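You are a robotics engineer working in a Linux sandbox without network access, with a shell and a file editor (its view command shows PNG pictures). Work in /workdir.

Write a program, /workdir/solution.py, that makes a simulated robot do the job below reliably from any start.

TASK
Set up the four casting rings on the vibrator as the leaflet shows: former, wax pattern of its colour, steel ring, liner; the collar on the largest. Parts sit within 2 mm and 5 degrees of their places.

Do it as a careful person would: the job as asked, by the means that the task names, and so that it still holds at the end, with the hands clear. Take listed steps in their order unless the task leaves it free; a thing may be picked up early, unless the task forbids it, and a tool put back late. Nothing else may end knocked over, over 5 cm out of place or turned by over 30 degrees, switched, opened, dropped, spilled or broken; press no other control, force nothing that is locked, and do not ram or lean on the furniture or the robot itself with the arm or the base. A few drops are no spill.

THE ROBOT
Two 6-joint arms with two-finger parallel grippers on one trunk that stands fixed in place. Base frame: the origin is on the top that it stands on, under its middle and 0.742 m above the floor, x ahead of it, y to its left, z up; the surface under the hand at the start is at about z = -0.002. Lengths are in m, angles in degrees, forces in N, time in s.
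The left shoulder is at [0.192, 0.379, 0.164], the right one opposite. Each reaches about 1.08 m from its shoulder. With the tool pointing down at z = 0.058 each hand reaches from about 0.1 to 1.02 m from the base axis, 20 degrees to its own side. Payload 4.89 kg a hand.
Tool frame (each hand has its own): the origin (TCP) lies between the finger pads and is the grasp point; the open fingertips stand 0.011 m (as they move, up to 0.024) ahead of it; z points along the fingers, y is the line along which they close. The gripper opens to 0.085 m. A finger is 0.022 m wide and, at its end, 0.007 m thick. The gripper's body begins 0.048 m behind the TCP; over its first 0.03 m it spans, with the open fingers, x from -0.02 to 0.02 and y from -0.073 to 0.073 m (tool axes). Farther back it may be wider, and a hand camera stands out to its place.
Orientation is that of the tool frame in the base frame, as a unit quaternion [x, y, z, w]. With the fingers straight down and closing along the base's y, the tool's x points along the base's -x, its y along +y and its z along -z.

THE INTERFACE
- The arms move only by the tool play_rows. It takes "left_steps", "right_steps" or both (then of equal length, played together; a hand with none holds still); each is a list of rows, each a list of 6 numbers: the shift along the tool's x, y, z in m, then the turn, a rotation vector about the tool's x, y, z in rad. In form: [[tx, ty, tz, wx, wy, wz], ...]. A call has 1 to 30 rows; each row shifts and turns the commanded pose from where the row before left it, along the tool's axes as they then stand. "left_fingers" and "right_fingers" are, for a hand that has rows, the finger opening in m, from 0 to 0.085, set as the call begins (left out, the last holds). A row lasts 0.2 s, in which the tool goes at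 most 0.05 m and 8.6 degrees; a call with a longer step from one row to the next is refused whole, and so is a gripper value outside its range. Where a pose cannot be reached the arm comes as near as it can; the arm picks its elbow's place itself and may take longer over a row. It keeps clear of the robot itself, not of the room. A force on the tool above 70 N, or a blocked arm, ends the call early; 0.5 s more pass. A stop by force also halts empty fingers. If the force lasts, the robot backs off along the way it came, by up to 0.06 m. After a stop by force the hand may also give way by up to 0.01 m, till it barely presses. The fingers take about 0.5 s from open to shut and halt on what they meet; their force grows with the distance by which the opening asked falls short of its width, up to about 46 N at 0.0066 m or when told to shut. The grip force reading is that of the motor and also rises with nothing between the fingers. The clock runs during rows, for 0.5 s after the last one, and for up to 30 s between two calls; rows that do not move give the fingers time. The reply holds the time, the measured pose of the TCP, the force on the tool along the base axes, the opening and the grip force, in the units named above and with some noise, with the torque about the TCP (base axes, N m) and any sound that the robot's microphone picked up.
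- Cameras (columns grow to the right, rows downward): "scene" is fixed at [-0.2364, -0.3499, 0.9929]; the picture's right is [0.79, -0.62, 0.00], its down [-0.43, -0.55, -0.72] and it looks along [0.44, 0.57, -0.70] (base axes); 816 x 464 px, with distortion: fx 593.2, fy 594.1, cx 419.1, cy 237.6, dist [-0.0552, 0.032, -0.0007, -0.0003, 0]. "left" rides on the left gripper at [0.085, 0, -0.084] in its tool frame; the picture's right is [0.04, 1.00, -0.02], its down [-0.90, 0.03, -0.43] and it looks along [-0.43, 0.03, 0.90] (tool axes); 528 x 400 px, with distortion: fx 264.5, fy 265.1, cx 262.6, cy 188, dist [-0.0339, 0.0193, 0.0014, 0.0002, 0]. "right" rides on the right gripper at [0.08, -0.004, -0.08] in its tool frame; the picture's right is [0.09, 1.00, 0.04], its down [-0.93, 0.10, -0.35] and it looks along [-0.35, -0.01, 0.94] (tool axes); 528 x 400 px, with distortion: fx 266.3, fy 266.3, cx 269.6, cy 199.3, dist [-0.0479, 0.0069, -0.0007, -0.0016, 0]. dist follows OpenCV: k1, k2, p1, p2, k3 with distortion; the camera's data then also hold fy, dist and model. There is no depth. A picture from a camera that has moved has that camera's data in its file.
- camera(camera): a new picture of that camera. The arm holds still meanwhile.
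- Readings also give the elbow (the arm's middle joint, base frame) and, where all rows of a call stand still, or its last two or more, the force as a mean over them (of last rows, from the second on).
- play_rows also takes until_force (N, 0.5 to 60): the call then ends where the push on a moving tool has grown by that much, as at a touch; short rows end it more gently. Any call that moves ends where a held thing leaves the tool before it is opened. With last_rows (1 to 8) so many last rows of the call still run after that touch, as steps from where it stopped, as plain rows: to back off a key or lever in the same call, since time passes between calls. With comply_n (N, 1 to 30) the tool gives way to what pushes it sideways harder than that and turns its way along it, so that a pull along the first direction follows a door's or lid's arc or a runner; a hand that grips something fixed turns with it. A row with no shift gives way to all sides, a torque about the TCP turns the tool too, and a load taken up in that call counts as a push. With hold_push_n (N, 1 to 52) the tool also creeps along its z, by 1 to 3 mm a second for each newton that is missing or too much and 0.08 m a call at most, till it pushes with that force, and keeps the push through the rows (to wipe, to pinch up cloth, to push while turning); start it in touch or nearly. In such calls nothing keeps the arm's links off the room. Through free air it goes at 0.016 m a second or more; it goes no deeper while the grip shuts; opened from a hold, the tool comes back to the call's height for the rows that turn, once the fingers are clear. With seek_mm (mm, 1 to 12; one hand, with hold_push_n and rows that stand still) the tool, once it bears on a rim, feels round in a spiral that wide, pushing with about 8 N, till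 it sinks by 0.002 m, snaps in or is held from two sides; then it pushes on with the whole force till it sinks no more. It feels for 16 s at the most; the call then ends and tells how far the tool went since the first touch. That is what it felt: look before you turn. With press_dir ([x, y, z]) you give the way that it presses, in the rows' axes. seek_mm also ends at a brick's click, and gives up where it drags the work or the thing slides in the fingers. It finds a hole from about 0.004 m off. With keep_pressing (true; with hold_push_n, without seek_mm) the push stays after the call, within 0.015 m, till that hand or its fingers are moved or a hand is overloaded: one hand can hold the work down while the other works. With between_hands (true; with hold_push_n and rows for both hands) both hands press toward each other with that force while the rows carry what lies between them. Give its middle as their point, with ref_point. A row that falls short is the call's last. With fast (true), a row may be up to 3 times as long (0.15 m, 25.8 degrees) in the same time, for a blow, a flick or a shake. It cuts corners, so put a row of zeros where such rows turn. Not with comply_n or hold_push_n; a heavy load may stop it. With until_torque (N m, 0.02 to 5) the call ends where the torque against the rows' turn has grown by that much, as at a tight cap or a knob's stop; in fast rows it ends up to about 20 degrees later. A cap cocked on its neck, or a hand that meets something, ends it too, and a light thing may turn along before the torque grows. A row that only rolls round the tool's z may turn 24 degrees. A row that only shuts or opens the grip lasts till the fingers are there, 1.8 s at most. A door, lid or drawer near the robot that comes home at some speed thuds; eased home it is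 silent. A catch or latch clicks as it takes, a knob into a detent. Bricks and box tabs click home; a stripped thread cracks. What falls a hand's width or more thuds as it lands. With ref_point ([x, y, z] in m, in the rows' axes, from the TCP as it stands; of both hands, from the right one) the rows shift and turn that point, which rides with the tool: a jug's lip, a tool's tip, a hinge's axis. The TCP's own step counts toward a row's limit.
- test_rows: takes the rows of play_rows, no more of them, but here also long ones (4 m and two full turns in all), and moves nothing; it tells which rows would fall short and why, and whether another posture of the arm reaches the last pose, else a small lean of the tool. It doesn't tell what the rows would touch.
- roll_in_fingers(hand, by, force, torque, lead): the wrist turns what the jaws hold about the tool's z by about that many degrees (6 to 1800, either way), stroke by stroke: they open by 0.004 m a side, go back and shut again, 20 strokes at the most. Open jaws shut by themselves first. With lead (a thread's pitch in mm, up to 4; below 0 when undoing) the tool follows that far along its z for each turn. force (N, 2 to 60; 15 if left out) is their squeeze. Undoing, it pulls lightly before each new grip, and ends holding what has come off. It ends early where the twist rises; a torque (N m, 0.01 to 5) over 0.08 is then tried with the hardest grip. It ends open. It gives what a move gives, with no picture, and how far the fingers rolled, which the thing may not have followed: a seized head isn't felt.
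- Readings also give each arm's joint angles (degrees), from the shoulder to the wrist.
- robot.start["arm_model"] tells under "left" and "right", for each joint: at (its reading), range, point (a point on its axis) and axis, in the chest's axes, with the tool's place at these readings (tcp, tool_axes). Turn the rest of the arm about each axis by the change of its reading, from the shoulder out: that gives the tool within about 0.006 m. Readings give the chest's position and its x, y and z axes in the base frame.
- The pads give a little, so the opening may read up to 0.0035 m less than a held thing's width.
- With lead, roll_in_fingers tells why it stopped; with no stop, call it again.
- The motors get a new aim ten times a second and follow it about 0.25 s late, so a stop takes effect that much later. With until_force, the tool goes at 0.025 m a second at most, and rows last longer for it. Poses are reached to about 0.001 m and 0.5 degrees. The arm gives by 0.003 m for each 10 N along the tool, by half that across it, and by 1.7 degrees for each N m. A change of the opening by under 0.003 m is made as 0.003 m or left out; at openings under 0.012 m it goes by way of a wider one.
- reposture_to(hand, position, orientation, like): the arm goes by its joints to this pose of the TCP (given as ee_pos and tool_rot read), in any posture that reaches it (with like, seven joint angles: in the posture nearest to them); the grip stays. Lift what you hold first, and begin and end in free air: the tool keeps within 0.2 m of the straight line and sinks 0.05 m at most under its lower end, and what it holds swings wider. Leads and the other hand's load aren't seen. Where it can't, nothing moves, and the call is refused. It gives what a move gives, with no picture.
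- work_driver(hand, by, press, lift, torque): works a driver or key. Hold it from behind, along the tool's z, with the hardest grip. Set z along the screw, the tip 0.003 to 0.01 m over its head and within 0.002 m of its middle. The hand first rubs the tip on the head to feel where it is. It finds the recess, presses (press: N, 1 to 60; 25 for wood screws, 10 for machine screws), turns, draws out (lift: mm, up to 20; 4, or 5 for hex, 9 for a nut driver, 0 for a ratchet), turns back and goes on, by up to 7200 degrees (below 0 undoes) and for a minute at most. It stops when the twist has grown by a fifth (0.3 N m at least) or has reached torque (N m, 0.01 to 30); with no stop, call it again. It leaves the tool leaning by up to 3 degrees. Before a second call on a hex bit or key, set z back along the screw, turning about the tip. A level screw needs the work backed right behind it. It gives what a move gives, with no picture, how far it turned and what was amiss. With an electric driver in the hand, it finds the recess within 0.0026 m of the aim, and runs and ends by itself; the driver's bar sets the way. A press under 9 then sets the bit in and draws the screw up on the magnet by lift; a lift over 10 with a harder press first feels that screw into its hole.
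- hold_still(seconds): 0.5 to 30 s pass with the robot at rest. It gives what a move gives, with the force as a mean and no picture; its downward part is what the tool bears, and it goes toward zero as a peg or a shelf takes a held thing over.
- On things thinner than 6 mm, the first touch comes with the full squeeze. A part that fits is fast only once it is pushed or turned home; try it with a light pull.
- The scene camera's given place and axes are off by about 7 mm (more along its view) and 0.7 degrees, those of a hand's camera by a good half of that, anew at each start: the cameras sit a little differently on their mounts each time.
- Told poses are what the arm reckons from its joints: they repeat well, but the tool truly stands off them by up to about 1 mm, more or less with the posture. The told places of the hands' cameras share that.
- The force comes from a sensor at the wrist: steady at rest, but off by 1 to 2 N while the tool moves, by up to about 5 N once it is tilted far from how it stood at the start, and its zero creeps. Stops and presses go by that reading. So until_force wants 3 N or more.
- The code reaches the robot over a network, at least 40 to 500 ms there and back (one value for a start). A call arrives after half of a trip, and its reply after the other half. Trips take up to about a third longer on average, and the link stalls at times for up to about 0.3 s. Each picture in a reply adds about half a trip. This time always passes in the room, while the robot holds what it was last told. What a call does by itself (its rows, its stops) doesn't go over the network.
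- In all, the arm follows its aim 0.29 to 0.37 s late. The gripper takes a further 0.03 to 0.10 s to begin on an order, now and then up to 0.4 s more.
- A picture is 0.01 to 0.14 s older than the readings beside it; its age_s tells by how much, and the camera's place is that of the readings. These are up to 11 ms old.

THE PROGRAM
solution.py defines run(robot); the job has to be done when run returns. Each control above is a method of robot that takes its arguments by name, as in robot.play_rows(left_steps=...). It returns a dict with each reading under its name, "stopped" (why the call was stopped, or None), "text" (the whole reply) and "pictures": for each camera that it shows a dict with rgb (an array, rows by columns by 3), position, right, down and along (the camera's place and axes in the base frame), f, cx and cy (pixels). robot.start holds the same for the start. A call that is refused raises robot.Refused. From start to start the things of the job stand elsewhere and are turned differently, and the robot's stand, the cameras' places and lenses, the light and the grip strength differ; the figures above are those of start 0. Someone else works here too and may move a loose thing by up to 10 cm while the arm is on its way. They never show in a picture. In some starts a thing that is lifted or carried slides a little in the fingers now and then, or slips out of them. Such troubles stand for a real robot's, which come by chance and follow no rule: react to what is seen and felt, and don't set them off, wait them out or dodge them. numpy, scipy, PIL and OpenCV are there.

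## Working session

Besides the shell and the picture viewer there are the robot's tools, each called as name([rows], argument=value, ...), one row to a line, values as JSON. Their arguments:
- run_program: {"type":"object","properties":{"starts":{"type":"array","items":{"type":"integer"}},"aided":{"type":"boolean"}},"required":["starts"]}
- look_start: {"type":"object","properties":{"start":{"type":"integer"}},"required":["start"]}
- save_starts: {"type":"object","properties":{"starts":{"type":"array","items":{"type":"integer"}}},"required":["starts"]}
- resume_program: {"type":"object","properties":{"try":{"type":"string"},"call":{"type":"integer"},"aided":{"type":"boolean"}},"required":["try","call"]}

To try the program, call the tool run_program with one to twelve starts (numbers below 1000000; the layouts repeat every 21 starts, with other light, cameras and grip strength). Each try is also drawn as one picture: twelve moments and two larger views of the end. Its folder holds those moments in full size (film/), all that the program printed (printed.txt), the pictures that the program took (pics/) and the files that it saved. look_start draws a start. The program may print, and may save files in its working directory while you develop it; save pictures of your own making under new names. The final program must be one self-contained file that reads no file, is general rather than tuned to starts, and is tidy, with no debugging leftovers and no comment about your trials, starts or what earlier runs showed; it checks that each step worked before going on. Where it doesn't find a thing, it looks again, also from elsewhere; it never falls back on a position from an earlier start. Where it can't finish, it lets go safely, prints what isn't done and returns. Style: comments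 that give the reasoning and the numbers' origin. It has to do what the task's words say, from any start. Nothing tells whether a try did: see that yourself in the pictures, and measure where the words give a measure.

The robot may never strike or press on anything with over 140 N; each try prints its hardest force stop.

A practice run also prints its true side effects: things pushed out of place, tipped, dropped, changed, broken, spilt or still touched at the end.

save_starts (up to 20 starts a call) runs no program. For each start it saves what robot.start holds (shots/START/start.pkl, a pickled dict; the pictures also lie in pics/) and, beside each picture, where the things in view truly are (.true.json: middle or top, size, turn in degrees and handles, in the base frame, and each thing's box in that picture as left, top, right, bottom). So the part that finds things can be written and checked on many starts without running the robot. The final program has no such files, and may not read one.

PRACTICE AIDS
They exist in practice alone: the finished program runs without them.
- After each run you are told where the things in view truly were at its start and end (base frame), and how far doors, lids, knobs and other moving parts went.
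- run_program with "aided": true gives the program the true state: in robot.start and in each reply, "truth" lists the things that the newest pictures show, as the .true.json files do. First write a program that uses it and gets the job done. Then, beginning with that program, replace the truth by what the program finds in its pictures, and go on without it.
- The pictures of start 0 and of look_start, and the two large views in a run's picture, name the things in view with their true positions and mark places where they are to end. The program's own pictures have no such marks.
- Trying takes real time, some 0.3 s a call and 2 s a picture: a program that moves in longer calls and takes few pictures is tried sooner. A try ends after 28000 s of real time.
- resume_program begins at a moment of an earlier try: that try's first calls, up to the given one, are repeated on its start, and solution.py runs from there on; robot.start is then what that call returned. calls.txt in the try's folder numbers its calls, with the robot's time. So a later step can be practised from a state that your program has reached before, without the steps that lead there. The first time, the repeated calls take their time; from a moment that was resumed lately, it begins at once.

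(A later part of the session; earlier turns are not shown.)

run_program(starts=[222,223,224,225,226,227,228,229,230,233,237,241])

```text
start 222: the program ran to its end; ended at 1402 s after 805 calls; force stops 0; side effects: none; picture: runs/029_start222/film.png
truly, at the start (base frame, m): red rubber former middle [0.397, 0.49, 0.007], turned -93.0 degrees; large casting ring middle [0.477, 0.253, 0.023], turned -95.0 degrees; large ring liner middle [0.228, 0.226, 0.022], turned -67.0 degrees; blue wax pattern middle [0.393, 0.554, 0.024], turned -93.0 degrees; medium casting ring middle [0.302, 0.237, 0.022], turned -104.0 degrees; medium ring liner middle [0.359, 0.149, 0.02], turned -75.0 degrees; green rubber former middle [0.474, 0.472, 0.007], turned -88.0 degrees; small casting ring middle [0.162, 0.327, 0.02], turned -78.0 degrees; small ring liner middle [0.424, 0.136, 0.019], turned -78.0 degrees; yellow wax pattern middle [0.355, 0.557, 0.024], turned -93.0 degrees; mini casting ring middle [0.443, 0.327, 0.019], turned -108.0 degrees; mini ring liner middle [0.163, 0.223, 0.018], turned -112.0 degrees; orange overflow collar middle [0.487, 0.538, 0.008], turned 176.0 degrees; gold crown middle [0.368, 0.074, 0.002], turned -93.0 degrees; gold crown middle [0.365, 0.029, 0.002], turned -93.0 degrees; porcelain crown middle [0.363, -0.017, 0.002], turned -93.0 degrees
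truly, at the end (base frame, m): red rubber former middle [0.375, 0.396, 0.062], turned -93.0 degrees; red wax pattern middle [0.375, 0.396, 0.078], turned -93.0 degrees; large casting ring middle [0.376, 0.396, 0.084], turned -94.0 degrees; large ring liner middle [0.376, 0.397, 0.083], turned -67.0 degrees; blue rubber former middle [0.37, 0.317, 0.062], turned -160.0 degrees; blue wax pattern middle [0.37, 0.315, 0.078], turned -93.0 degrees; medium casting ring middle [0.37, 0.317, 0.083], turned -102.0 degrees; medium ring liner middle [0.37, 0.317, 0.081], turned -75.0 degrees; green rubber former middle [0.299, 0.4, 0.062], turned -88.0 degrees; green wax pattern middle [0.299, 0.4, 0.078], turned -93.0 degrees; small casting ring middle [0.299, 0.4, 0.081], turned -78.0 degrees; small ring liner middle [0.298, 0.4, 0.08], turned -79.0 degrees; yellow rubber former middle [0.294, 0.32, 0.062], turned -80.0 degrees; yellow wax pattern middle [0.294, 0.321, 0.078], turned -93.0 degrees; mini casting ring middle [0.294, 0.32, 0.08], turned -108.0 degrees; mini ring liner middle [0.294, 0.32, 0.079], turned -111.0 degrees
All four casting rings are set up.

start 223: the program ran to its end; ended at 1298 s after 911 calls; force stops 0; side effects: none; picture: runs/029_start223/film.png
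truly, at the start (base frame, m): red rubber former middle [0.497, 0.352, 0.004], turned -89.0 degrees; red wax pattern middle [0.365, 0.556, 0.021], turned -97.0 degrees; large casting ring middle [0.499, 0.264, 0.02], turned -97.0 degrees; large ring liner middle [0.248, 0.24, 0.019], turned -111.0 degrees; blue rubber former middle [0.262, 0.511, 0.004], turned -83.0 degrees; blue wax pattern middle [0.438, 0.546, 0.021], turned -97.0 degrees; medium casting ring middle [0.232, 0.354, 0.019], turned -84.0 degrees; medium ring liner middle [0.393, 0.163, 0.017], turned -103.0 degrees; green rubber former middle [0.493, 0.467, 0.004], turned -81.0 degrees; green wax pattern middle [0.328, 0.56, 0.021], turned -97.0 degrees; small casting ring middle [0.311, 0.222, 0.017], turned -116.0 degrees; small ring liner middle [0.512, 0.113, 0.016], turned -83.0 degrees; yellow rubber former middle [0.367, 0.497, 0.004], turned -120.0 degrees; yellow wax pattern middle [0.401, 0.552, 0.021], turned -97.0 degrees; mini casting ring middle [0.405, 0.213, 0.016], turned -97.0 degrees; mini ring liner middle [0.146, 0.219, 0.014], turned -90.0 degrees
truly, at the end (base frame, m): red rubber former middle [0.411, 0.388, 0.057], turned -89.0 degrees; red wax pattern middle [0.411, 0.388, 0.073], turned -96.0 degrees; large casting ring middle [0.411, 0.388, 0.079], turned -96.0 degrees; large ring liner middle [0.411, 0.388, 0.078], turned -112.0 degrees; blue rubber former middle [0.402, 0.311, 0.057], turned -82.0 degrees; blue wax pattern middle [0.402, 0.309, 0.073], turned -96.0 degrees; medium casting ring middle [0.403, 0.311, 0.078], turned -86.0 degrees; medium ring liner middle [0.403, 0.311, 0.076], turned -103.0 degrees; green rubber former middle [0.337, 0.397, 0.057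], turned -81.0 degrees; green wax pattern middle [0.337, 0.397, 0.073], turned -97.0 degrees; small casting ring middle [0.337, 0.397, 0.076], turned -115.0 degrees; small ring liner middle [0.336, 0.397, 0.075], turned -85.0 degrees; yellow rubber former middle [0.329, 0.32, 0.057], turned -120.0 degrees; yellow wax pattern middle [0.329, 0.32, 0.073], turned -97.0 degrees; mini casting ring middle [0.329, 0.32, 0.075], turned -97.0 degrees; mini ring liner middle [0.329, 0.32, 0.074], turned -90.0 degrees
The large red former: it slid in the fingers as it was lifted.
The medium steel ring: it is not where it was seen.
All four casting rings are set up.

start 224: the program ran to its end; ended at 1070 s after 802 calls; force stops 0; side effects: none; picture: runs/029_start224/film.png
truly, at the start (base frame, m): red rubber former middle [0.44, 0.464, 0.0], turned -95.0 degrees; red wax pattern middle [0.373, 0.545, 0.018], turned -98.0 degrees; large casting ring middle [0.516, 0.306, 0.017], turned -120.0 degrees; large ring liner middle [0.339, 0.137, 0.016], turned -108.0 degrees; blue rubber former middle [0.292, 0.495, 0.0], turned -96.0 degrees; blue wax pattern middle [0.45, 0.533, 0.018], turned -98.0 degrees; medium casting ring middle [0.33, 0.21, 0.016], turned -100.0 degrees; medium ring liner middle [0.425, 0.142, 0.014], turned -109.0 degrees; green rubber former middle [0.526, 0.447, 0.0], turned -92.0 degrees; green wax pattern middle [0.335, 0.551, 0.018], turned -98.0 degrees; small casting ring middle [0.18, 0.277, 0.014], turned -80.0 degrees; small ring liner middle [0.464, 0.067, 0.013], turned -114.0 degrees; yellow rubber former middle [0.355, 0.466, 0.0], turned -98.0 degrees; yellow wax pattern middle [0.411, 0.54, 0.018], turned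 -98.0 degrees; mini casting ring middle [0.472, 0.222, 0.013], turned -85.0 degrees; mini ring liner middle [0.193, 0.213, 0.011], turned -115.0 degrees
truly, at the end (base frame, m): red rubber former middle [0.419, 0.379, 0.056], turned -96.0 degrees; red wax pattern middle [0.418, 0.379, 0.073], turned -98.0 degrees; large casting ring middle [0.419, 0.379, 0.079], turned -118.0 degrees; large ring liner middle [0.419, 0.38, 0.078], turned -109.0 degrees; blue rubber former middle [0.408, 0.298, 0.056], turned -97.0 degrees; blue wax pattern middle [0.407, 0.297, 0.073], turned -98.0 degrees; medium casting ring middle [0.408, 0.298, 0.078], turned -101.0 degrees; medium ring liner middle [0.408, 0.298, 0.076], turned -109.0 degrees; green rubber former middle [0.343, 0.389, 0.056], turned -91.0 degrees; green wax pattern middle [0.343, 0.389, 0.073], turned -96.0 degrees; small casting ring middle [0.343, 0.389, 0.076], turned -78.0 degrees; small ring liner middle [0.343, 0.39, 0.075], turned -121.0 degrees; yellow rubber former middle [0.331, 0.309, 0.056], turned -98.0 degrees; yellow wax pattern middle [0.331, 0.308, 0.073], turned -98.0 degrees; mini casting ring middle [0.331, 0.309, 0.075], turned -85.0 degrees; mini ring liner middle [0.33, 0.309, 0.073], turned -113.0 degrees
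The small white liner: it is not where it was seen.
All four casting rings are set up.

start 225: the program ran to its end; ended at 1278 s after 751 calls; force stops 0; side effects: none; picture: runs/029_start225/film.png
truly, at the start (base frame, m): red rubber former middle [0.404, 0.478, 0.001], turned -95.0 degrees; red wax pattern middle [0.336, 0.549, 0.019], turned -97.0 degrees; large casting ring middle [0.475, 0.325, 0.018], turned -76.0 degrees; large ring liner middle [0.253, 0.226, 0.017], turned -106.0 degrees; blue rubber former middle [0.189, 0.502, 0.001], turned -87.0 degrees; blue wax pattern middle [0.415, 0.537, 0.019], turned -97.0 degrees; medium casting ring middle [0.32, 0.219, 0.017], turned -95.0 degrees; medium ring liner middle [0.396, 0.107, 0.015], turned -135.0 degrees; green rubber former middle [0.504, 0.42, 0.001], turned -127.0 degrees; green wax pattern middle [0.296, 0.554, 0.019], turned -97.0 degrees; small casting ring middle [0.207, 0.306, 0.015], turned -125.0 degrees; small ring liner middle [0.473, 0.206, 0.014], turned -88.0 degrees; yellow rubber former middle [0.192, 0.43, 0.001], turned -90.0 degrees; yellow wax pattern middle [0.376, 0.544, 0.019], turned -97.0 degrees; mini casting ring middle [0.396, 0.204, 0.014], turned -74.0 degrees; mini ring liner middle [0.157, 0.17, 0.012], turned -59.0 degrees
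truly, at the end (base frame, m): red rubber former middle [0.386, 0.384, 0.059], turned -96.0 degrees; red wax pattern middle [0.386, 0.383, 0.076], turned -97.0 degrees; large casting ring middle [0.386, 0.383, 0.083], turned -77.0 degrees; large ring liner middle [0.387, 0.384, 0.081], turned -106.0 degrees; blue rubber former middle [0.376, 0.299, 0.059], turned -89.0 degrees; blue wax pattern middle [0.375, 0.297, 0.076], turned -97.0 degrees; medium casting ring middle [0.376, 0.299, 0.081], turned -94.0 degrees; medium ring liner middle [0.376, 0.298, 0.08], turned -135.0 degrees; green rubber former middle [0.307, 0.394, 0.059], turned -127.0 degrees; green wax pattern middle [0.307, 0.394, 0.076], turned -96.0 degrees; small casting ring middle [0.307, 0.393, 0.08], turned -125.0 degrees; small ring liner middle [0.307, 0.393, 0.078], turned -88.0 degrees; yellow rubber former middle [0.296, 0.309, 0.059], turned -90.0 degrees; yellow wax pattern middle [0.297, 0.309, 0.076], turned -97.0 degrees; mini casting ring middle [0.296, 0.309, 0.078], turned -75.0 degrees; mini ring liner middle [0.296, 0.309, 0.077], turned -61.0 degrees
All four casting rings are set up.

start 226: the program ran to its end; ended at 1166 s after 794 calls; force stops 0; side effects: none; picture: runs/029_start226/film.png
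truly, at the start (base frame, m): red rubber former middle [0.347, 0.527, 0.001], turned -85.0 degrees; red wax pattern middle [0.262, 0.591, 0.019], turned -87.0 degrees; large casting ring middle [0.452, 0.3, 0.018], turned -71.0 degrees; large ring liner middle [0.301, 0.198, 0.017], turned -87.0 degrees; blue rubber former middle [0.152, 0.526, 0.001], turned -88.0 degrees; blue wax pattern middle [0.342, 0.593, 0.019], turned -87.0 degrees; medium casting ring middle [0.278, 0.259, 0.017], turned -85.0 degrees; medium ring liner middle [0.37, 0.171, 0.015], turned -77.0 degrees; green rubber former middle [0.423, 0.503, 0.001], turned -87.0 degrees; green wax pattern middle [0.222, 0.589, 0.019], turned -87.0 degrees; small ring liner middle [0.439, 0.189, 0.014], turned -109.0 degrees; yellow rubber former middle [0.28, 0.516, 0.001], turned -87.0 degrees; yellow wax pattern middle [0.302, 0.592, 0.019], turned -87.0 degrees; mini casting ring middle [0.379, 0.254, 0.014], turned -90.0 degrees; mini ring liner middle [0.223, 0.206, 0.012], turned -111.0 degrees; orange overflow collar middle [0.422, 0.58, 0.002], turned -165.0 degrees
truly, at the end (base frame, m): red rubber former middle [0.34, 0.436, 0.059], turned -86.0 degrees; red wax pattern middle [0.339, 0.436, 0.076], turned -87.0 degrees; large casting ring middle [0.34, 0.436, 0.083], turned -70.0 degrees; large ring liner middle [0.34, 0.436, 0.081], turned -87.0 degrees; blue rubber former middle [0.344, 0.352, 0.059], turned -89.0 degrees; blue wax pattern middle [0.344, 0.35, 0.076], turned -87.0 degrees; medium casting ring middle [0.344, 0.352, 0.081], turned -85.0 degrees; medium ring liner middle [0.344, 0.351, 0.08], turned -75.0 degrees; green rubber former middle [0.259, 0.432, 0.059],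 turned -86.0 degrees; green wax pattern middle [0.26, 0.432, 0.076], turned -87.0 degrees; small casting ring middle [0.259, 0.432, 0.08], turned -107.0 degrees; small ring liner middle [0.259, 0.431, 0.078], turned -103.0 degrees; yellow rubber former middle [0.264, 0.348, 0.059], turned -177.0 degrees; yellow wax pattern middle [0.264, 0.348, 0.076], turned -88.0 degrees; mini casting ring middle [0.264, 0.348, 0.078], turned -89.0 degrees; mini ring liner middle [0.264, 0.348, 0.077], turned -120.0 degrees
The small white liner: it is not where it was seen.
All four casting rings are set up.

start 227: the program ran to its end; ended at 1063 s after 733 calls; force stops 0; side effects: none; picture: runs/029_start227/film.png
truly, at the start (base frame, m): red wax pattern middle [0.302, 0.572, 0.02], turned -92.0 degrees; large casting ring middle [0.467, 0.293, 0.019], turned -58.0 degrees; large ring liner middle [0.312, 0.17, 0.018], turned -94.0 degrees; blue rubber former middle [0.183, 0.477, 0.002], turned -79.0 degrees; blue wax pattern middle [0.379, 0.568, 0.02], turned -92.0 degrees; medium casting ring middle [0.323, 0.243, 0.018], turned -97.0 degrees; medium ring liner middle [0.411, 0.169, 0.016], turned -106.0 degrees; green rubber former middle [0.446, 0.453, 0.002], turned -95.0 degrees; green wax pattern middle [0.264, 0.573, 0.02], turned -92.0 degrees; small casting ring middle [0.193, 0.292, 0.016], turned -111.0 degrees; small ring liner middle [0.47, 0.193, 0.015], turned -105.0 degrees; yellow wax pattern middle [0.34, 0.571, 0.02], turned -92.0 degrees; mini casting ring middle [0.462, 0.367, 0.015], turned -67.0 degrees; mini ring liner middle [0.169, 0.235, 0.013], turned -115.0 degrees; orange overflow collar middle [0.512, 0.573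, 0.004], turned 171.0 degrees; gold crown middle [0.367, 0.043, -0.002], turned -92.0 degrees
truly, at the end (base frame, m): red rubber former middle [0.366, 0.411, 0.058], turned -85.0 degrees; red wax pattern middle [0.366, 0.411, 0.074], turned -91.0 degrees; large casting ring middle [0.366, 0.41, 0.08], turned -57.0 degrees; large ring liner middle [0.366, 0.41, 0.079], turned -95.0 degrees; blue rubber former middle [0.363, 0.33, 0.058], turned -79.0 degrees; blue wax pattern middle [0.364, 0.328, 0.074], turned -92.0 degrees; medium casting ring middle [0.364, 0.33, 0.079], turned -98.0 degrees; medium ring liner middle [0.363, 0.33, 0.078], turned -105.0 degrees; green rubber former middle [0.288, 0.413, 0.058], turned -94.0 degrees; green wax pattern middle [0.289, 0.413, 0.074], turned -91.0 degrees; small casting ring middle [0.289, 0.413, 0.078], turned -110.0 degrees; small ring liner middle [0.289, 0.412, 0.076], turned -105.0 degrees; yellow rubber former middle [0.287, 0.332, 0.058], turned -95.0 degrees; yellow wax pattern middle [0.287, 0.332, 0.074], turned -91.0 degrees; mini casting ring middle [0.287, 0.332, 0.076], turned -67.0 degrees; mini ring liner middle [0.287, 0.332, 0.075], turned -115.0 degrees
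All four casting rings are set up.

start 228: the program ran to its end; ended at 1115 s after 783 calls; force stops 0; side effects: none; picture: runs/029_start228/film.png
truly, at the start (base frame, m): red rubber former middle [0.416, 0.491, 0.005], turned -94.0 degrees; red wax pattern middle [0.348, 0.556, 0.022], turned -96.0 degrees; large casting ring middle [0.491, 0.228, 0.021], turned -79.0 degrees; large ring liner middle [0.221, 0.243, 0.02], turned -83.0 degrees; blue rubber former middle [0.232, 0.437, 0.005], turned -77.0 degrees; blue wax pattern middle [0.423, 0.546, 0.022], turned -96.0 degrees; medium casting ring middle [0.347, 0.229, 0.02], turned -81.0 degrees; medium ring liner middle [0.408, 0.113, 0.019], turned -70.0 degrees; green rubber former middle [0.502, 0.411, 0.005], turned -94.0 degrees; green wax pattern middle [0.311, 0.561, 0.022], turned -96.0 degrees; small casting ring middle [0.214, 0.311, 0.019], turned -105.0 degrees; small ring liner middle [0.485, 0.14, 0.017], turned -133.0 degrees; yellow rubber former middle [0.266, 0.507, 0.005], turned -67.0 degrees; yellow wax pattern middle [0.385, 0.552, 0.022], turned -96.0 degrees; mini casting ring middle [0.417, 0.2, 0.017], turned -121.0 degrees; mini ring liner middle [0.174, 0.183, 0.016], turned -119.0 degrees
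truly, at the end (base frame, m): red rubber former middle [0.395, 0.389, 0.059], turned -95.0 degrees; red wax pattern middle [0.395, 0.389, 0.076], turned -97.0 degrees; large casting ring middle [0.395, 0.389, 0.082], turned -81.0 degrees; large ring liner middle [0.395, 0.389, 0.08], turned -83.0 degrees; blue rubber former middle [0.388, 0.31, 0.059], turned -78.0 degrees; blue wax pattern middle [0.387, 0.309, 0.075], turned -97.0 degrees; medium casting ring middle [0.388, 0.31, 0.08], turned -81.0 degrees; medium ring liner middle [0.388, 0.31, 0.079], turned -70.0 degrees; green rubber former middle [0.322, 0.398, 0.059], turned -95.0 degrees; green wax pattern middle [0.322, 0.398, 0.075], turned -96.0 degrees; small casting ring middle [0.322, 0.398, 0.079], turned -105.0 degrees; small ring liner middle [0.322, 0.398, 0.077], turned -133.0 degrees; yellow rubber former middle [0.313, 0.319, 0.059], turned -68.0 degrees; yellow wax pattern middle [0.313, 0.32, 0.075], turned -96.0 degrees; mini casting ring middle [0.313, 0.319, 0.077], turned -122.0 degrees; mini ring liner middle [0.313, 0.32, 0.076], turned -119.0 degrees
All four casting rings are set up.

start 229: the program ran to its end; ended at 1112 s after 739 calls; force stops 0; side effects: none; picture: runs/029_start229/film.png
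truly, at the start (base frame, m): red rubber former middle [0.409, 0.506, 0.009], turned -95.0 degrees; red wax pattern middle [0.331, 0.577, 0.026], turned -95.0 degrees; large casting ring middle [0.495, 0.311, 0.026], turned -84.0 degrees; large ring liner middle [0.31, 0.167, 0.024], turned -84.0 degrees; blue rubber former middle [0.197, 0.403, 0.009], turned -68.0 degrees; blue wax pattern middle [0.408, 0.569, 0.026], turned -95.0 degrees; medium casting ring middle [0.304, 0.255, 0.024], turned -113.0 degrees; medium ring liner middle [0.383, 0.172, 0.023], turned -127.0 degrees; green rubber former middle [0.48, 0.472, 0.009], turned -104.0 degrees; green wax pattern middle [0.292, 0.581, 0.026], turned -95.0 degrees; small casting ring middle [0.211, 0.24, 0.023], turned -117.0 degrees; small ring liner middle [0.472, 0.119, 0.022], turned -97.0 degrees; yellow rubber former middle [0.253, 0.533, 0.009], turned -101.0 degrees; yellow wax pattern middle [0.369, 0.574, 0.026], turned -95.0 degrees; mini casting ring middle [0.468, 0.241, 0.022], turned -79.0 degrees; mini ring liner middle [0.185, 0.169, 0.02], turned -108.0 degrees
truly, at the end (base frame, m): red rubber former middle [0.385, 0.412, 0.065], turned -95.0 degrees; red wax pattern middle [0.385, 0.412, 0.081], turned -94.0 degrees; large casting ring middle [0.385, 0.412, 0.088], turned -84.0 degrees; large ring liner middle [0.385, 0.412, 0.086], turned -83.0 degrees; blue rubber former middle [0.379, 0.332, 0.065], turned -67.0 degrees; blue wax pattern middle [0.379, 0.331, 0.081], turned -95.0 degrees; medium casting ring middle [0.379, 0.332, 0.086], turned -113.0 degrees; medium ring liner middle [0.379, 0.332, 0.085], turned -129.0 degrees; green rubber former middle [0.309, 0.419,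 0.065], turned -105.0 degrees; green wax pattern middle [0.309, 0.419, 0.081], turned -94.0 degrees; small casting ring middle [0.309, 0.419, 0.085], turned -118.0 degrees; small ring liner middle [0.309, 0.419, 0.083], turned -95.0 degrees; yellow rubber former middle [0.302, 0.339, 0.065], turned -101.0 degrees; yellow wax pattern middle [0.302, 0.339, 0.081], turned -95.0 degrees; mini casting ring middle [0.302, 0.339, 0.083], turned -80.0 degrees; mini ring liner middle [0.302, 0.339, 0.082], turned -106.0 degrees
All four casting rings are set up.

start 230: the program ran to its end; ended at 1438 s after 782 calls; force stops 0; side effects: none; picture: runs/029_start230/film.png
truly, at the start (base frame, m): red rubber former middle [0.445, 0.457, 0.005], turned -95.0 degrees; red wax pattern middle [0.381, 0.532, 0.023], turned -98.0 degrees; large casting ring middle [0.519, 0.228, 0.022], turned -94.0 degrees; large ring liner middle [0.347, 0.125, 0.021], turned -104.0 degrees; blue rubber former middle [0.262, 0.44, 0.005], turned -93.0 degrees; blue wax pattern middle [0.461, 0.519, 0.023], turned -98.0 degrees; medium casting ring middle [0.255, 0.352, 0.021], turned -104.0 degrees; medium ring liner middle [0.428, 0.116, 0.019], turned -83.0 degrees; green rubber former middle [0.532, 0.403, 0.005], turned -78.0 degrees; green wax pattern middle [0.34, 0.538, 0.023], turned -98.0 degrees; small casting ring middle [0.183, 0.297, 0.019], turned -95.0 degrees; small ring liner middle [0.504, 0.111, 0.018], turned -118.0 degrees; yellow rubber former middle [0.353, 0.462, 0.005], turned -86.0 degrees; yellow wax pattern middle [0.421, 0.526, 0.023], turned -98.0 degrees; mini casting ring middle [0.381, 0.189, 0.018], turned -120.0 degrees; mini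 ring liner middle [0.189, 0.143, 0.016], turned -102.0 degrees
truly, at the end (base frame, m): red rubber former middle [0.429, 0.366, 0.064], turned -95.0 degrees; red wax pattern middle [0.428, 0.366, 0.081], turned -98.0 degrees; large casting ring middle [0.429, 0.366, 0.088], turned -95.0 degrees; large ring liner middle [0.429, 0.367, 0.086], turned -103.0 degrees; blue rubber former middle [0.416, 0.282, 0.064], turned -95.0 degrees; blue wax pattern middle [0.415, 0.28, 0.081], turned -99.0 degrees; medium casting ring middle [0.416, 0.281, 0.086], turned -105.0 degrees; medium ring liner middle [0.416, 0.281, 0.085], turned -84.0 degrees; green rubber former middle [0.348, 0.378, 0.064], turned -80.0 degrees; green wax pattern middle [0.349, 0.378, 0.081], turned -97.0 degrees; small casting ring middle [0.348, 0.378, 0.085], turned -96.0 degrees; small ring liner middle [0.349, 0.378, 0.083], turned -118.0 degrees; yellow rubber former middle [0.336, 0.294, 0.064], turned -85.0 degrees; yellow wax pattern middle [0.336, 0.293, 0.081], turned -98.0 degrees; mini casting ring middle [0.336, 0.294, 0.083], turned -112.0 degrees; mini ring liner middle [0.336, 0.294, 0.082], turned -103.0 degrees
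The large white liner: it does not sit right.
All four casting rings are set up.

start 233: the program ran to its end; ended at 1125 s after 761 calls; force stops 0; side effects: none; picture: runs/029_start233/film.png
truly, at the start (base frame, m): red rubber former middle [0.41, 0.484, 0.003], turned -95.0 degrees; red wax pattern middle [0.33, 0.556, 0.021], turned -95.0 degrees; large casting ring middle [0.494, 0.294, 0.021], turned -84.0 degrees; large ring liner middle [0.32, 0.149, 0.019], turned -102.0 degrees; blue rubber former middle [0.185, 0.44, 0.003], turned -121.0 degrees; blue wax pattern middle [0.412, 0.547, 0.021], turned -95.0 degrees; medium casting ring middle [0.209, 0.319, 0.019], turned -106.0 degrees; medium ring liner middle [0.385, 0.22, 0.017], turned -79.0 degrees; green rubber former middle [0.499, 0.438, 0.003], turned -116.0 degrees; green wax pattern middle [0.289, 0.559, 0.021], turned -95.0 degrees; small casting ring middle [0.262, 0.227, 0.017], turned -107.0 degrees; small ring liner middle [0.424, 0.099, 0.016], turned -104.0 degrees; yellow rubber former middle [0.315, 0.503, 0.003], turned -92.0 degrees; yellow wax pattern middle [0.371, 0.552, 0.021], turned -95.0 degrees; mini casting ring middle [0.458, 0.197, 0.016], turned -78.0 degrees; mini ring liner middle [0.204, 0.223, 0.014], turned -76.0 degrees
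truly, at the end (base frame, m): red rubber former middle [0.389, 0.394, 0.062], turned -94.0 degrees; red wax pattern middle [0.389, 0.394, 0.08], turned -94.0 degrees; large casting ring middle [0.389, 0.394, 0.086], turned -82.0 degrees; large ring liner middle [0.389, 0.394, 0.085], turned -102.0 degrees; blue rubber former middle [0.382, 0.308, 0.062], turned -120.0 degrees; blue wax pattern middle [0.382, 0.307, 0.08], turned -94.0 degrees; medium casting ring middle [0.382, 0.309, 0.085], turned -105.0 degrees; medium ring liner middle [0.381, 0.309, 0.083], turned -80.0 degrees; green rubber former middle [0.307, 0.4, 0.062], turned -115.0 degrees; green wax pattern middle [0.307, 0.4, 0.08], turned -93.0 degrees; small casting ring middle [0.307, 0.401, 0.083], turned -105.0 degrees; small ring liner middle [0.307, 0.4, 0.082], turned -106.0 degrees; yellow rubber former middle [0.3, 0.314, 0.062], turned -108.0 degrees; yellow wax pattern middle [0.301, 0.314, 0.08], turned -94.0 degrees; mini casting ring middle [0.301, 0.314, 0.082], turned -77.0 degrees; mini ring liner middle [0.301, 0.314, 0.08], turned -77.0 degrees
All four casting rings are set up.

start 237: the program ran to its end; ended at 1027 s after 762 calls; force stops 0; side effects: none; picture: runs/029_start237/film.png
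truly, at the start (base frame, m): red rubber former middle [0.407, 0.493, 0.004], turned -93.0 degrees; red wax pattern middle [0.325, 0.562, 0.022], turned -93.0 degrees; large casting ring middle [0.492, 0.316, 0.021], turned -97.0 degrees; large ring liner middle [0.254, 0.228, 0.02], turned -65.0 degrees; blue rubber former middle [0.209, 0.443, 0.004], turned -81.0 degrees; blue wax pattern middle [0.405, 0.557, 0.022], turned -93.0 degrees; medium casting ring middle [0.349, 0.223, 0.02], turned -84.0 degrees; medium ring liner middle [0.32, 0.148, 0.018], turned -113.0 degrees; green rubber former middle [0.482, 0.396, 0.004], turned -96.0 degrees; green wax pattern middle [0.286, 0.564, 0.022], turned -93.0 degrees; small casting ring middle [0.153, 0.347, 0.018], turned -95.0 degrees; small ring liner middle [0.486, 0.195, 0.017], turned -66.0 degrees; yellow rubber former middle [0.341, 0.482, 0.004], turned -92.0 degrees; yellow wax pattern middle [0.365, 0.56, 0.022], turned -93.0 degrees; mini casting ring middle [0.426, 0.209, 0.017], turned -93.0 degrees; mini ring liner middle [0.198, 0.153, 0.015], turned -83.0 degrees
truly, at the end (base frame, m): red rubber former middle [0.388, 0.401, 0.062], turned -92.0 degrees; red wax pattern middle [0.387, 0.4, 0.079], turned -92.0 degrees; large casting ring middle [0.388, 0.401, 0.085], turned -95.0 degrees; large ring liner middle [0.387, 0.4, 0.083], turned -66.0 degrees; blue rubber former middle [0.383, 0.318, 0.062], turned -81.0 degrees; blue wax pattern middle [0.383, 0.316, 0.079], turned -93.0 degrees; medium casting ring middle [0.383, 0.318, 0.083], turned -84.0 degrees; medium ring liner middle [0.383, 0.318, 0.082], turned -112.0 degrees; green rubber former middle [0.308, 0.404, 0.062], turned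 -96.0 degrees; green wax pattern middle [0.308, 0.404, 0.079], turned -92.0 degrees; small casting ring middle [0.309, 0.404, 0.082], turned -94.0 degrees; small ring liner middle [0.309, 0.404, 0.081], turned -66.0 degrees; yellow rubber former middle [0.305, 0.322, 0.062], turned -93.0 degrees; yellow wax pattern middle [0.305, 0.321, 0.079], turned -94.0 degrees; mini casting ring middle [0.305, 0.322, 0.081], turned -93.0 degrees; mini ring liner middle [0.305, 0.321, 0.079], turned -82.0 degrees
All four casting rings are set up.

start 241: the program ran to its end; ended at 1473 s after 1028 calls; force stops 0; side effects: none; picture: runs/029_start241/film.png
truly, at the start (base frame, m): red rubber former middle [0.512, 0.394, 0.006], turned -73.0 degrees; red wax pattern middle [0.365, 0.551, 0.023], turned -98.0 degrees; large casting ring middle [0.487, 0.25, 0.022], turned -89.0 degrees; large ring liner middle [0.338, 0.132, 0.021], turned -105.0 degrees; blue rubber former middle [0.225, 0.496, 0.006], turned -119.0 degrees; blue wax pattern middle [0.438, 0.54, 0.023], turned -98.0 degrees; medium casting ring middle [0.347, 0.23, 0.021], turned -126.0 degrees; medium ring liner middle [0.424, 0.16, 0.019], turned -87.0 degrees; green rubber former middle [0.518, 0.465, 0.006], turned -98.0 degrees; green wax pattern middle [0.328, 0.556, 0.023], turned -98.0 degrees; small casting ring middle [0.188, 0.252, 0.019], turned -87.0 degrees; small ring liner middle [0.499, 0.137, 0.018], turned -135.0 degrees; yellow rubber former middle [0.228, 0.39, 0.006], turned -66.0 degrees; yellow wax pattern middle [0.401, 0.547, 0.023], turned -98.0 degrees; mini casting ring middle [0.473, 0.331, 0.018], turned -119.0 degrees; mini ring liner middle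 [0.177, 0.163, 0.017], turned -62.0 degrees
truly, at the end (base frame, m): red rubber former middle [0.408, 0.383, 0.06], turned -71.0 degrees; red wax pattern middle [0.408, 0.383, 0.076], turned -98.0 degrees; large casting ring middle [0.409, 0.382, 0.082], turned -87.0 degrees; large ring liner middle [0.409, 0.383, 0.08], turned -107.0 degrees; blue rubber former middle [0.398, 0.306, 0.06], turned -113.0 degrees; blue wax pattern middle [0.398, 0.305, 0.076], turned -99.0 degrees; medium casting ring middle [0.398, 0.307, 0.08], turned -132.0 degrees; medium ring liner middle [0.398, 0.307, 0.079], turned -92.0 degrees; green rubber former middle [0.335, 0.393, 0.06], turned -95.0 degrees; green wax pattern middle [0.335, 0.393, 0.076], turned -97.0 degrees; small casting ring middle [0.336, 0.392, 0.079], turned -88.0 degrees; small ring liner middle [0.336, 0.392, 0.077], turned -135.0 degrees; yellow rubber former middle [0.325, 0.316, 0.06], turned -67.0 degrees; yellow wax pattern middle [0.325, 0.316, 0.076], turned -96.0 degrees; mini casting ring middle [0.325, 0.316, 0.077], turned -94.0 degrees; mini ring liner middle [0.326, 0.316, 0.076], turned -61.0 degrees
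The small green former: it is not where it was seen.
The large red former: it slid in the fingers as it was lifted.
The mini steel ring: it slipped out of the fingers.
The medium steel ring: it slipped out of the fingers.
All four casting rings are set up.
```

```bash
cd /workdir && cat > tmp/t029.txt <<'EOF'
222 375 396 294 320 84
223 411 388 329 320 79
224 419 379 331 309 79
225 386 384 296 309 83
226 340 436 264 348 83
227 366 411 287 332 80
228 395 389 313 319 82
229 385 412 302 339 88
230 429 366 336 294 88
233 389 394 300 314 86
237 388 401 305 322 85
241 408 383 325 316 82
EOF
export OMP_NUM_THREADS=1; python fin.py 029; python fin2.py 029 < tmp/t029.txt | cut -d';' -f1; cmp solution.py runs/029_start241/solution.py && echo "solution.py is the file that was run"
```

```text
222 scale 0.954 n 21 collar match 0.97 offset 0.8 mm, height -0.2 mm, lean 0.2
223 scale 0.915 n 20 collar match 0.96 offset 0.6 mm, height -0.4 mm, lean 0.2
224 scale 0.965 n 21 collar match 0.94 offset 1.5 mm, height -0.5 mm, lean 0.4
225 scale 1.006 n 20 collar match 0.97 offset 0.3 mm, height -0.2 mm, lean 0.0
226 scale 0.998 n 19 collar match 0.94 offset 0.9 mm, height -0.2 mm, lean 0.3
227 scale 0.959 n 21 collar match 0.97 offset 0.7 mm, height -0.4 mm, lean 0.3
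228 scale 0.926 n 21 collar match 0.98 offset 0.8 mm, height -0.5 mm, lean 0.4
229 scale 0.949 n 21 collar match 0.96 offset 0.7 mm, height -0.3 mm, lean 0.2
230 scale 1.010 n 21 collar match 0.91 offset 0.1 mm, height -0.1 mm, lean 0.4
233 scale 1.027 n 21 collar match 0.88 offset 0.3 mm, height -0.3 mm, lean 0.2
237 scale 0.984 n 20 collar match 0.96 offset 0.8 mm, height -0.3 mm, lean 0.3
241 scale 0.916 n 21 collar match 0.94 offset 1.2 mm, height -0.3 mm, lean 0.2
solution.py is the file that was run
```

View /workdir/tmp/m.png

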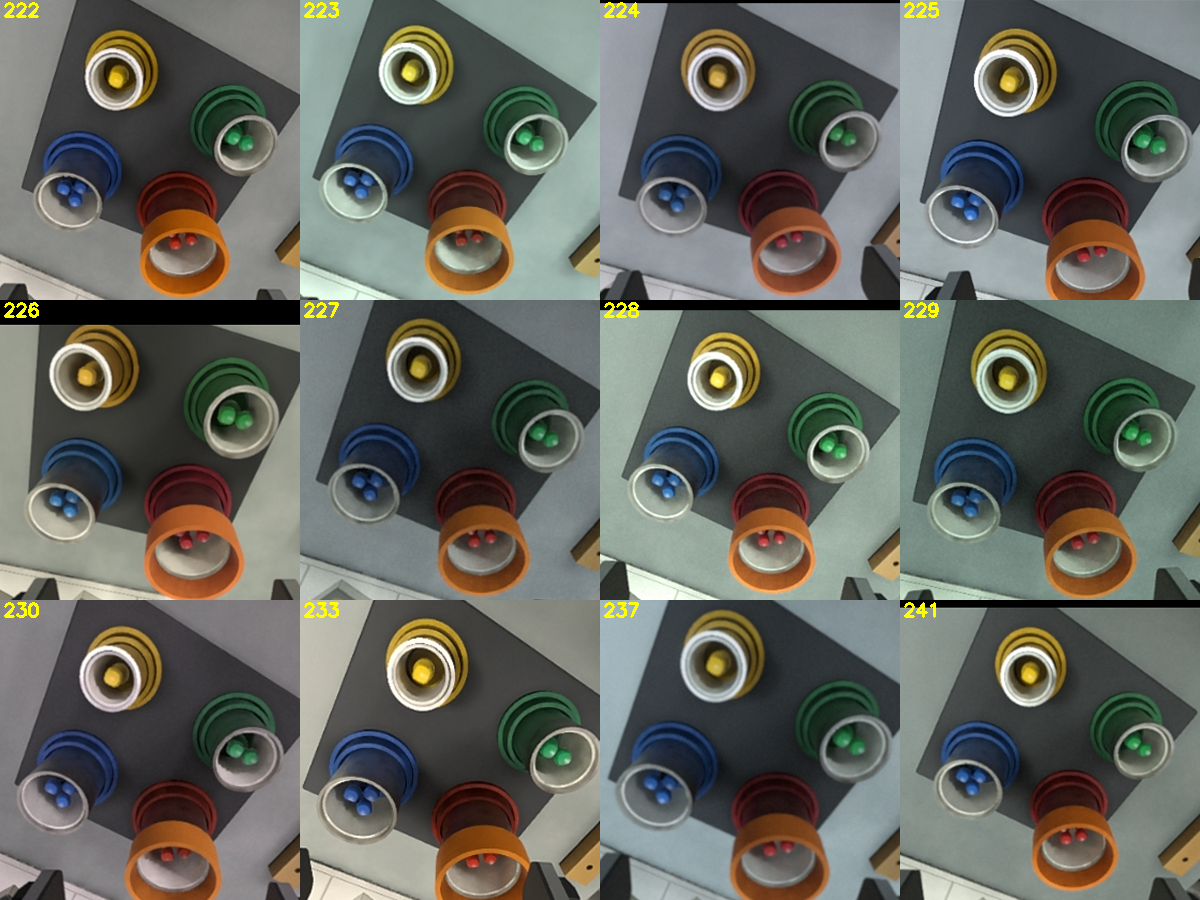

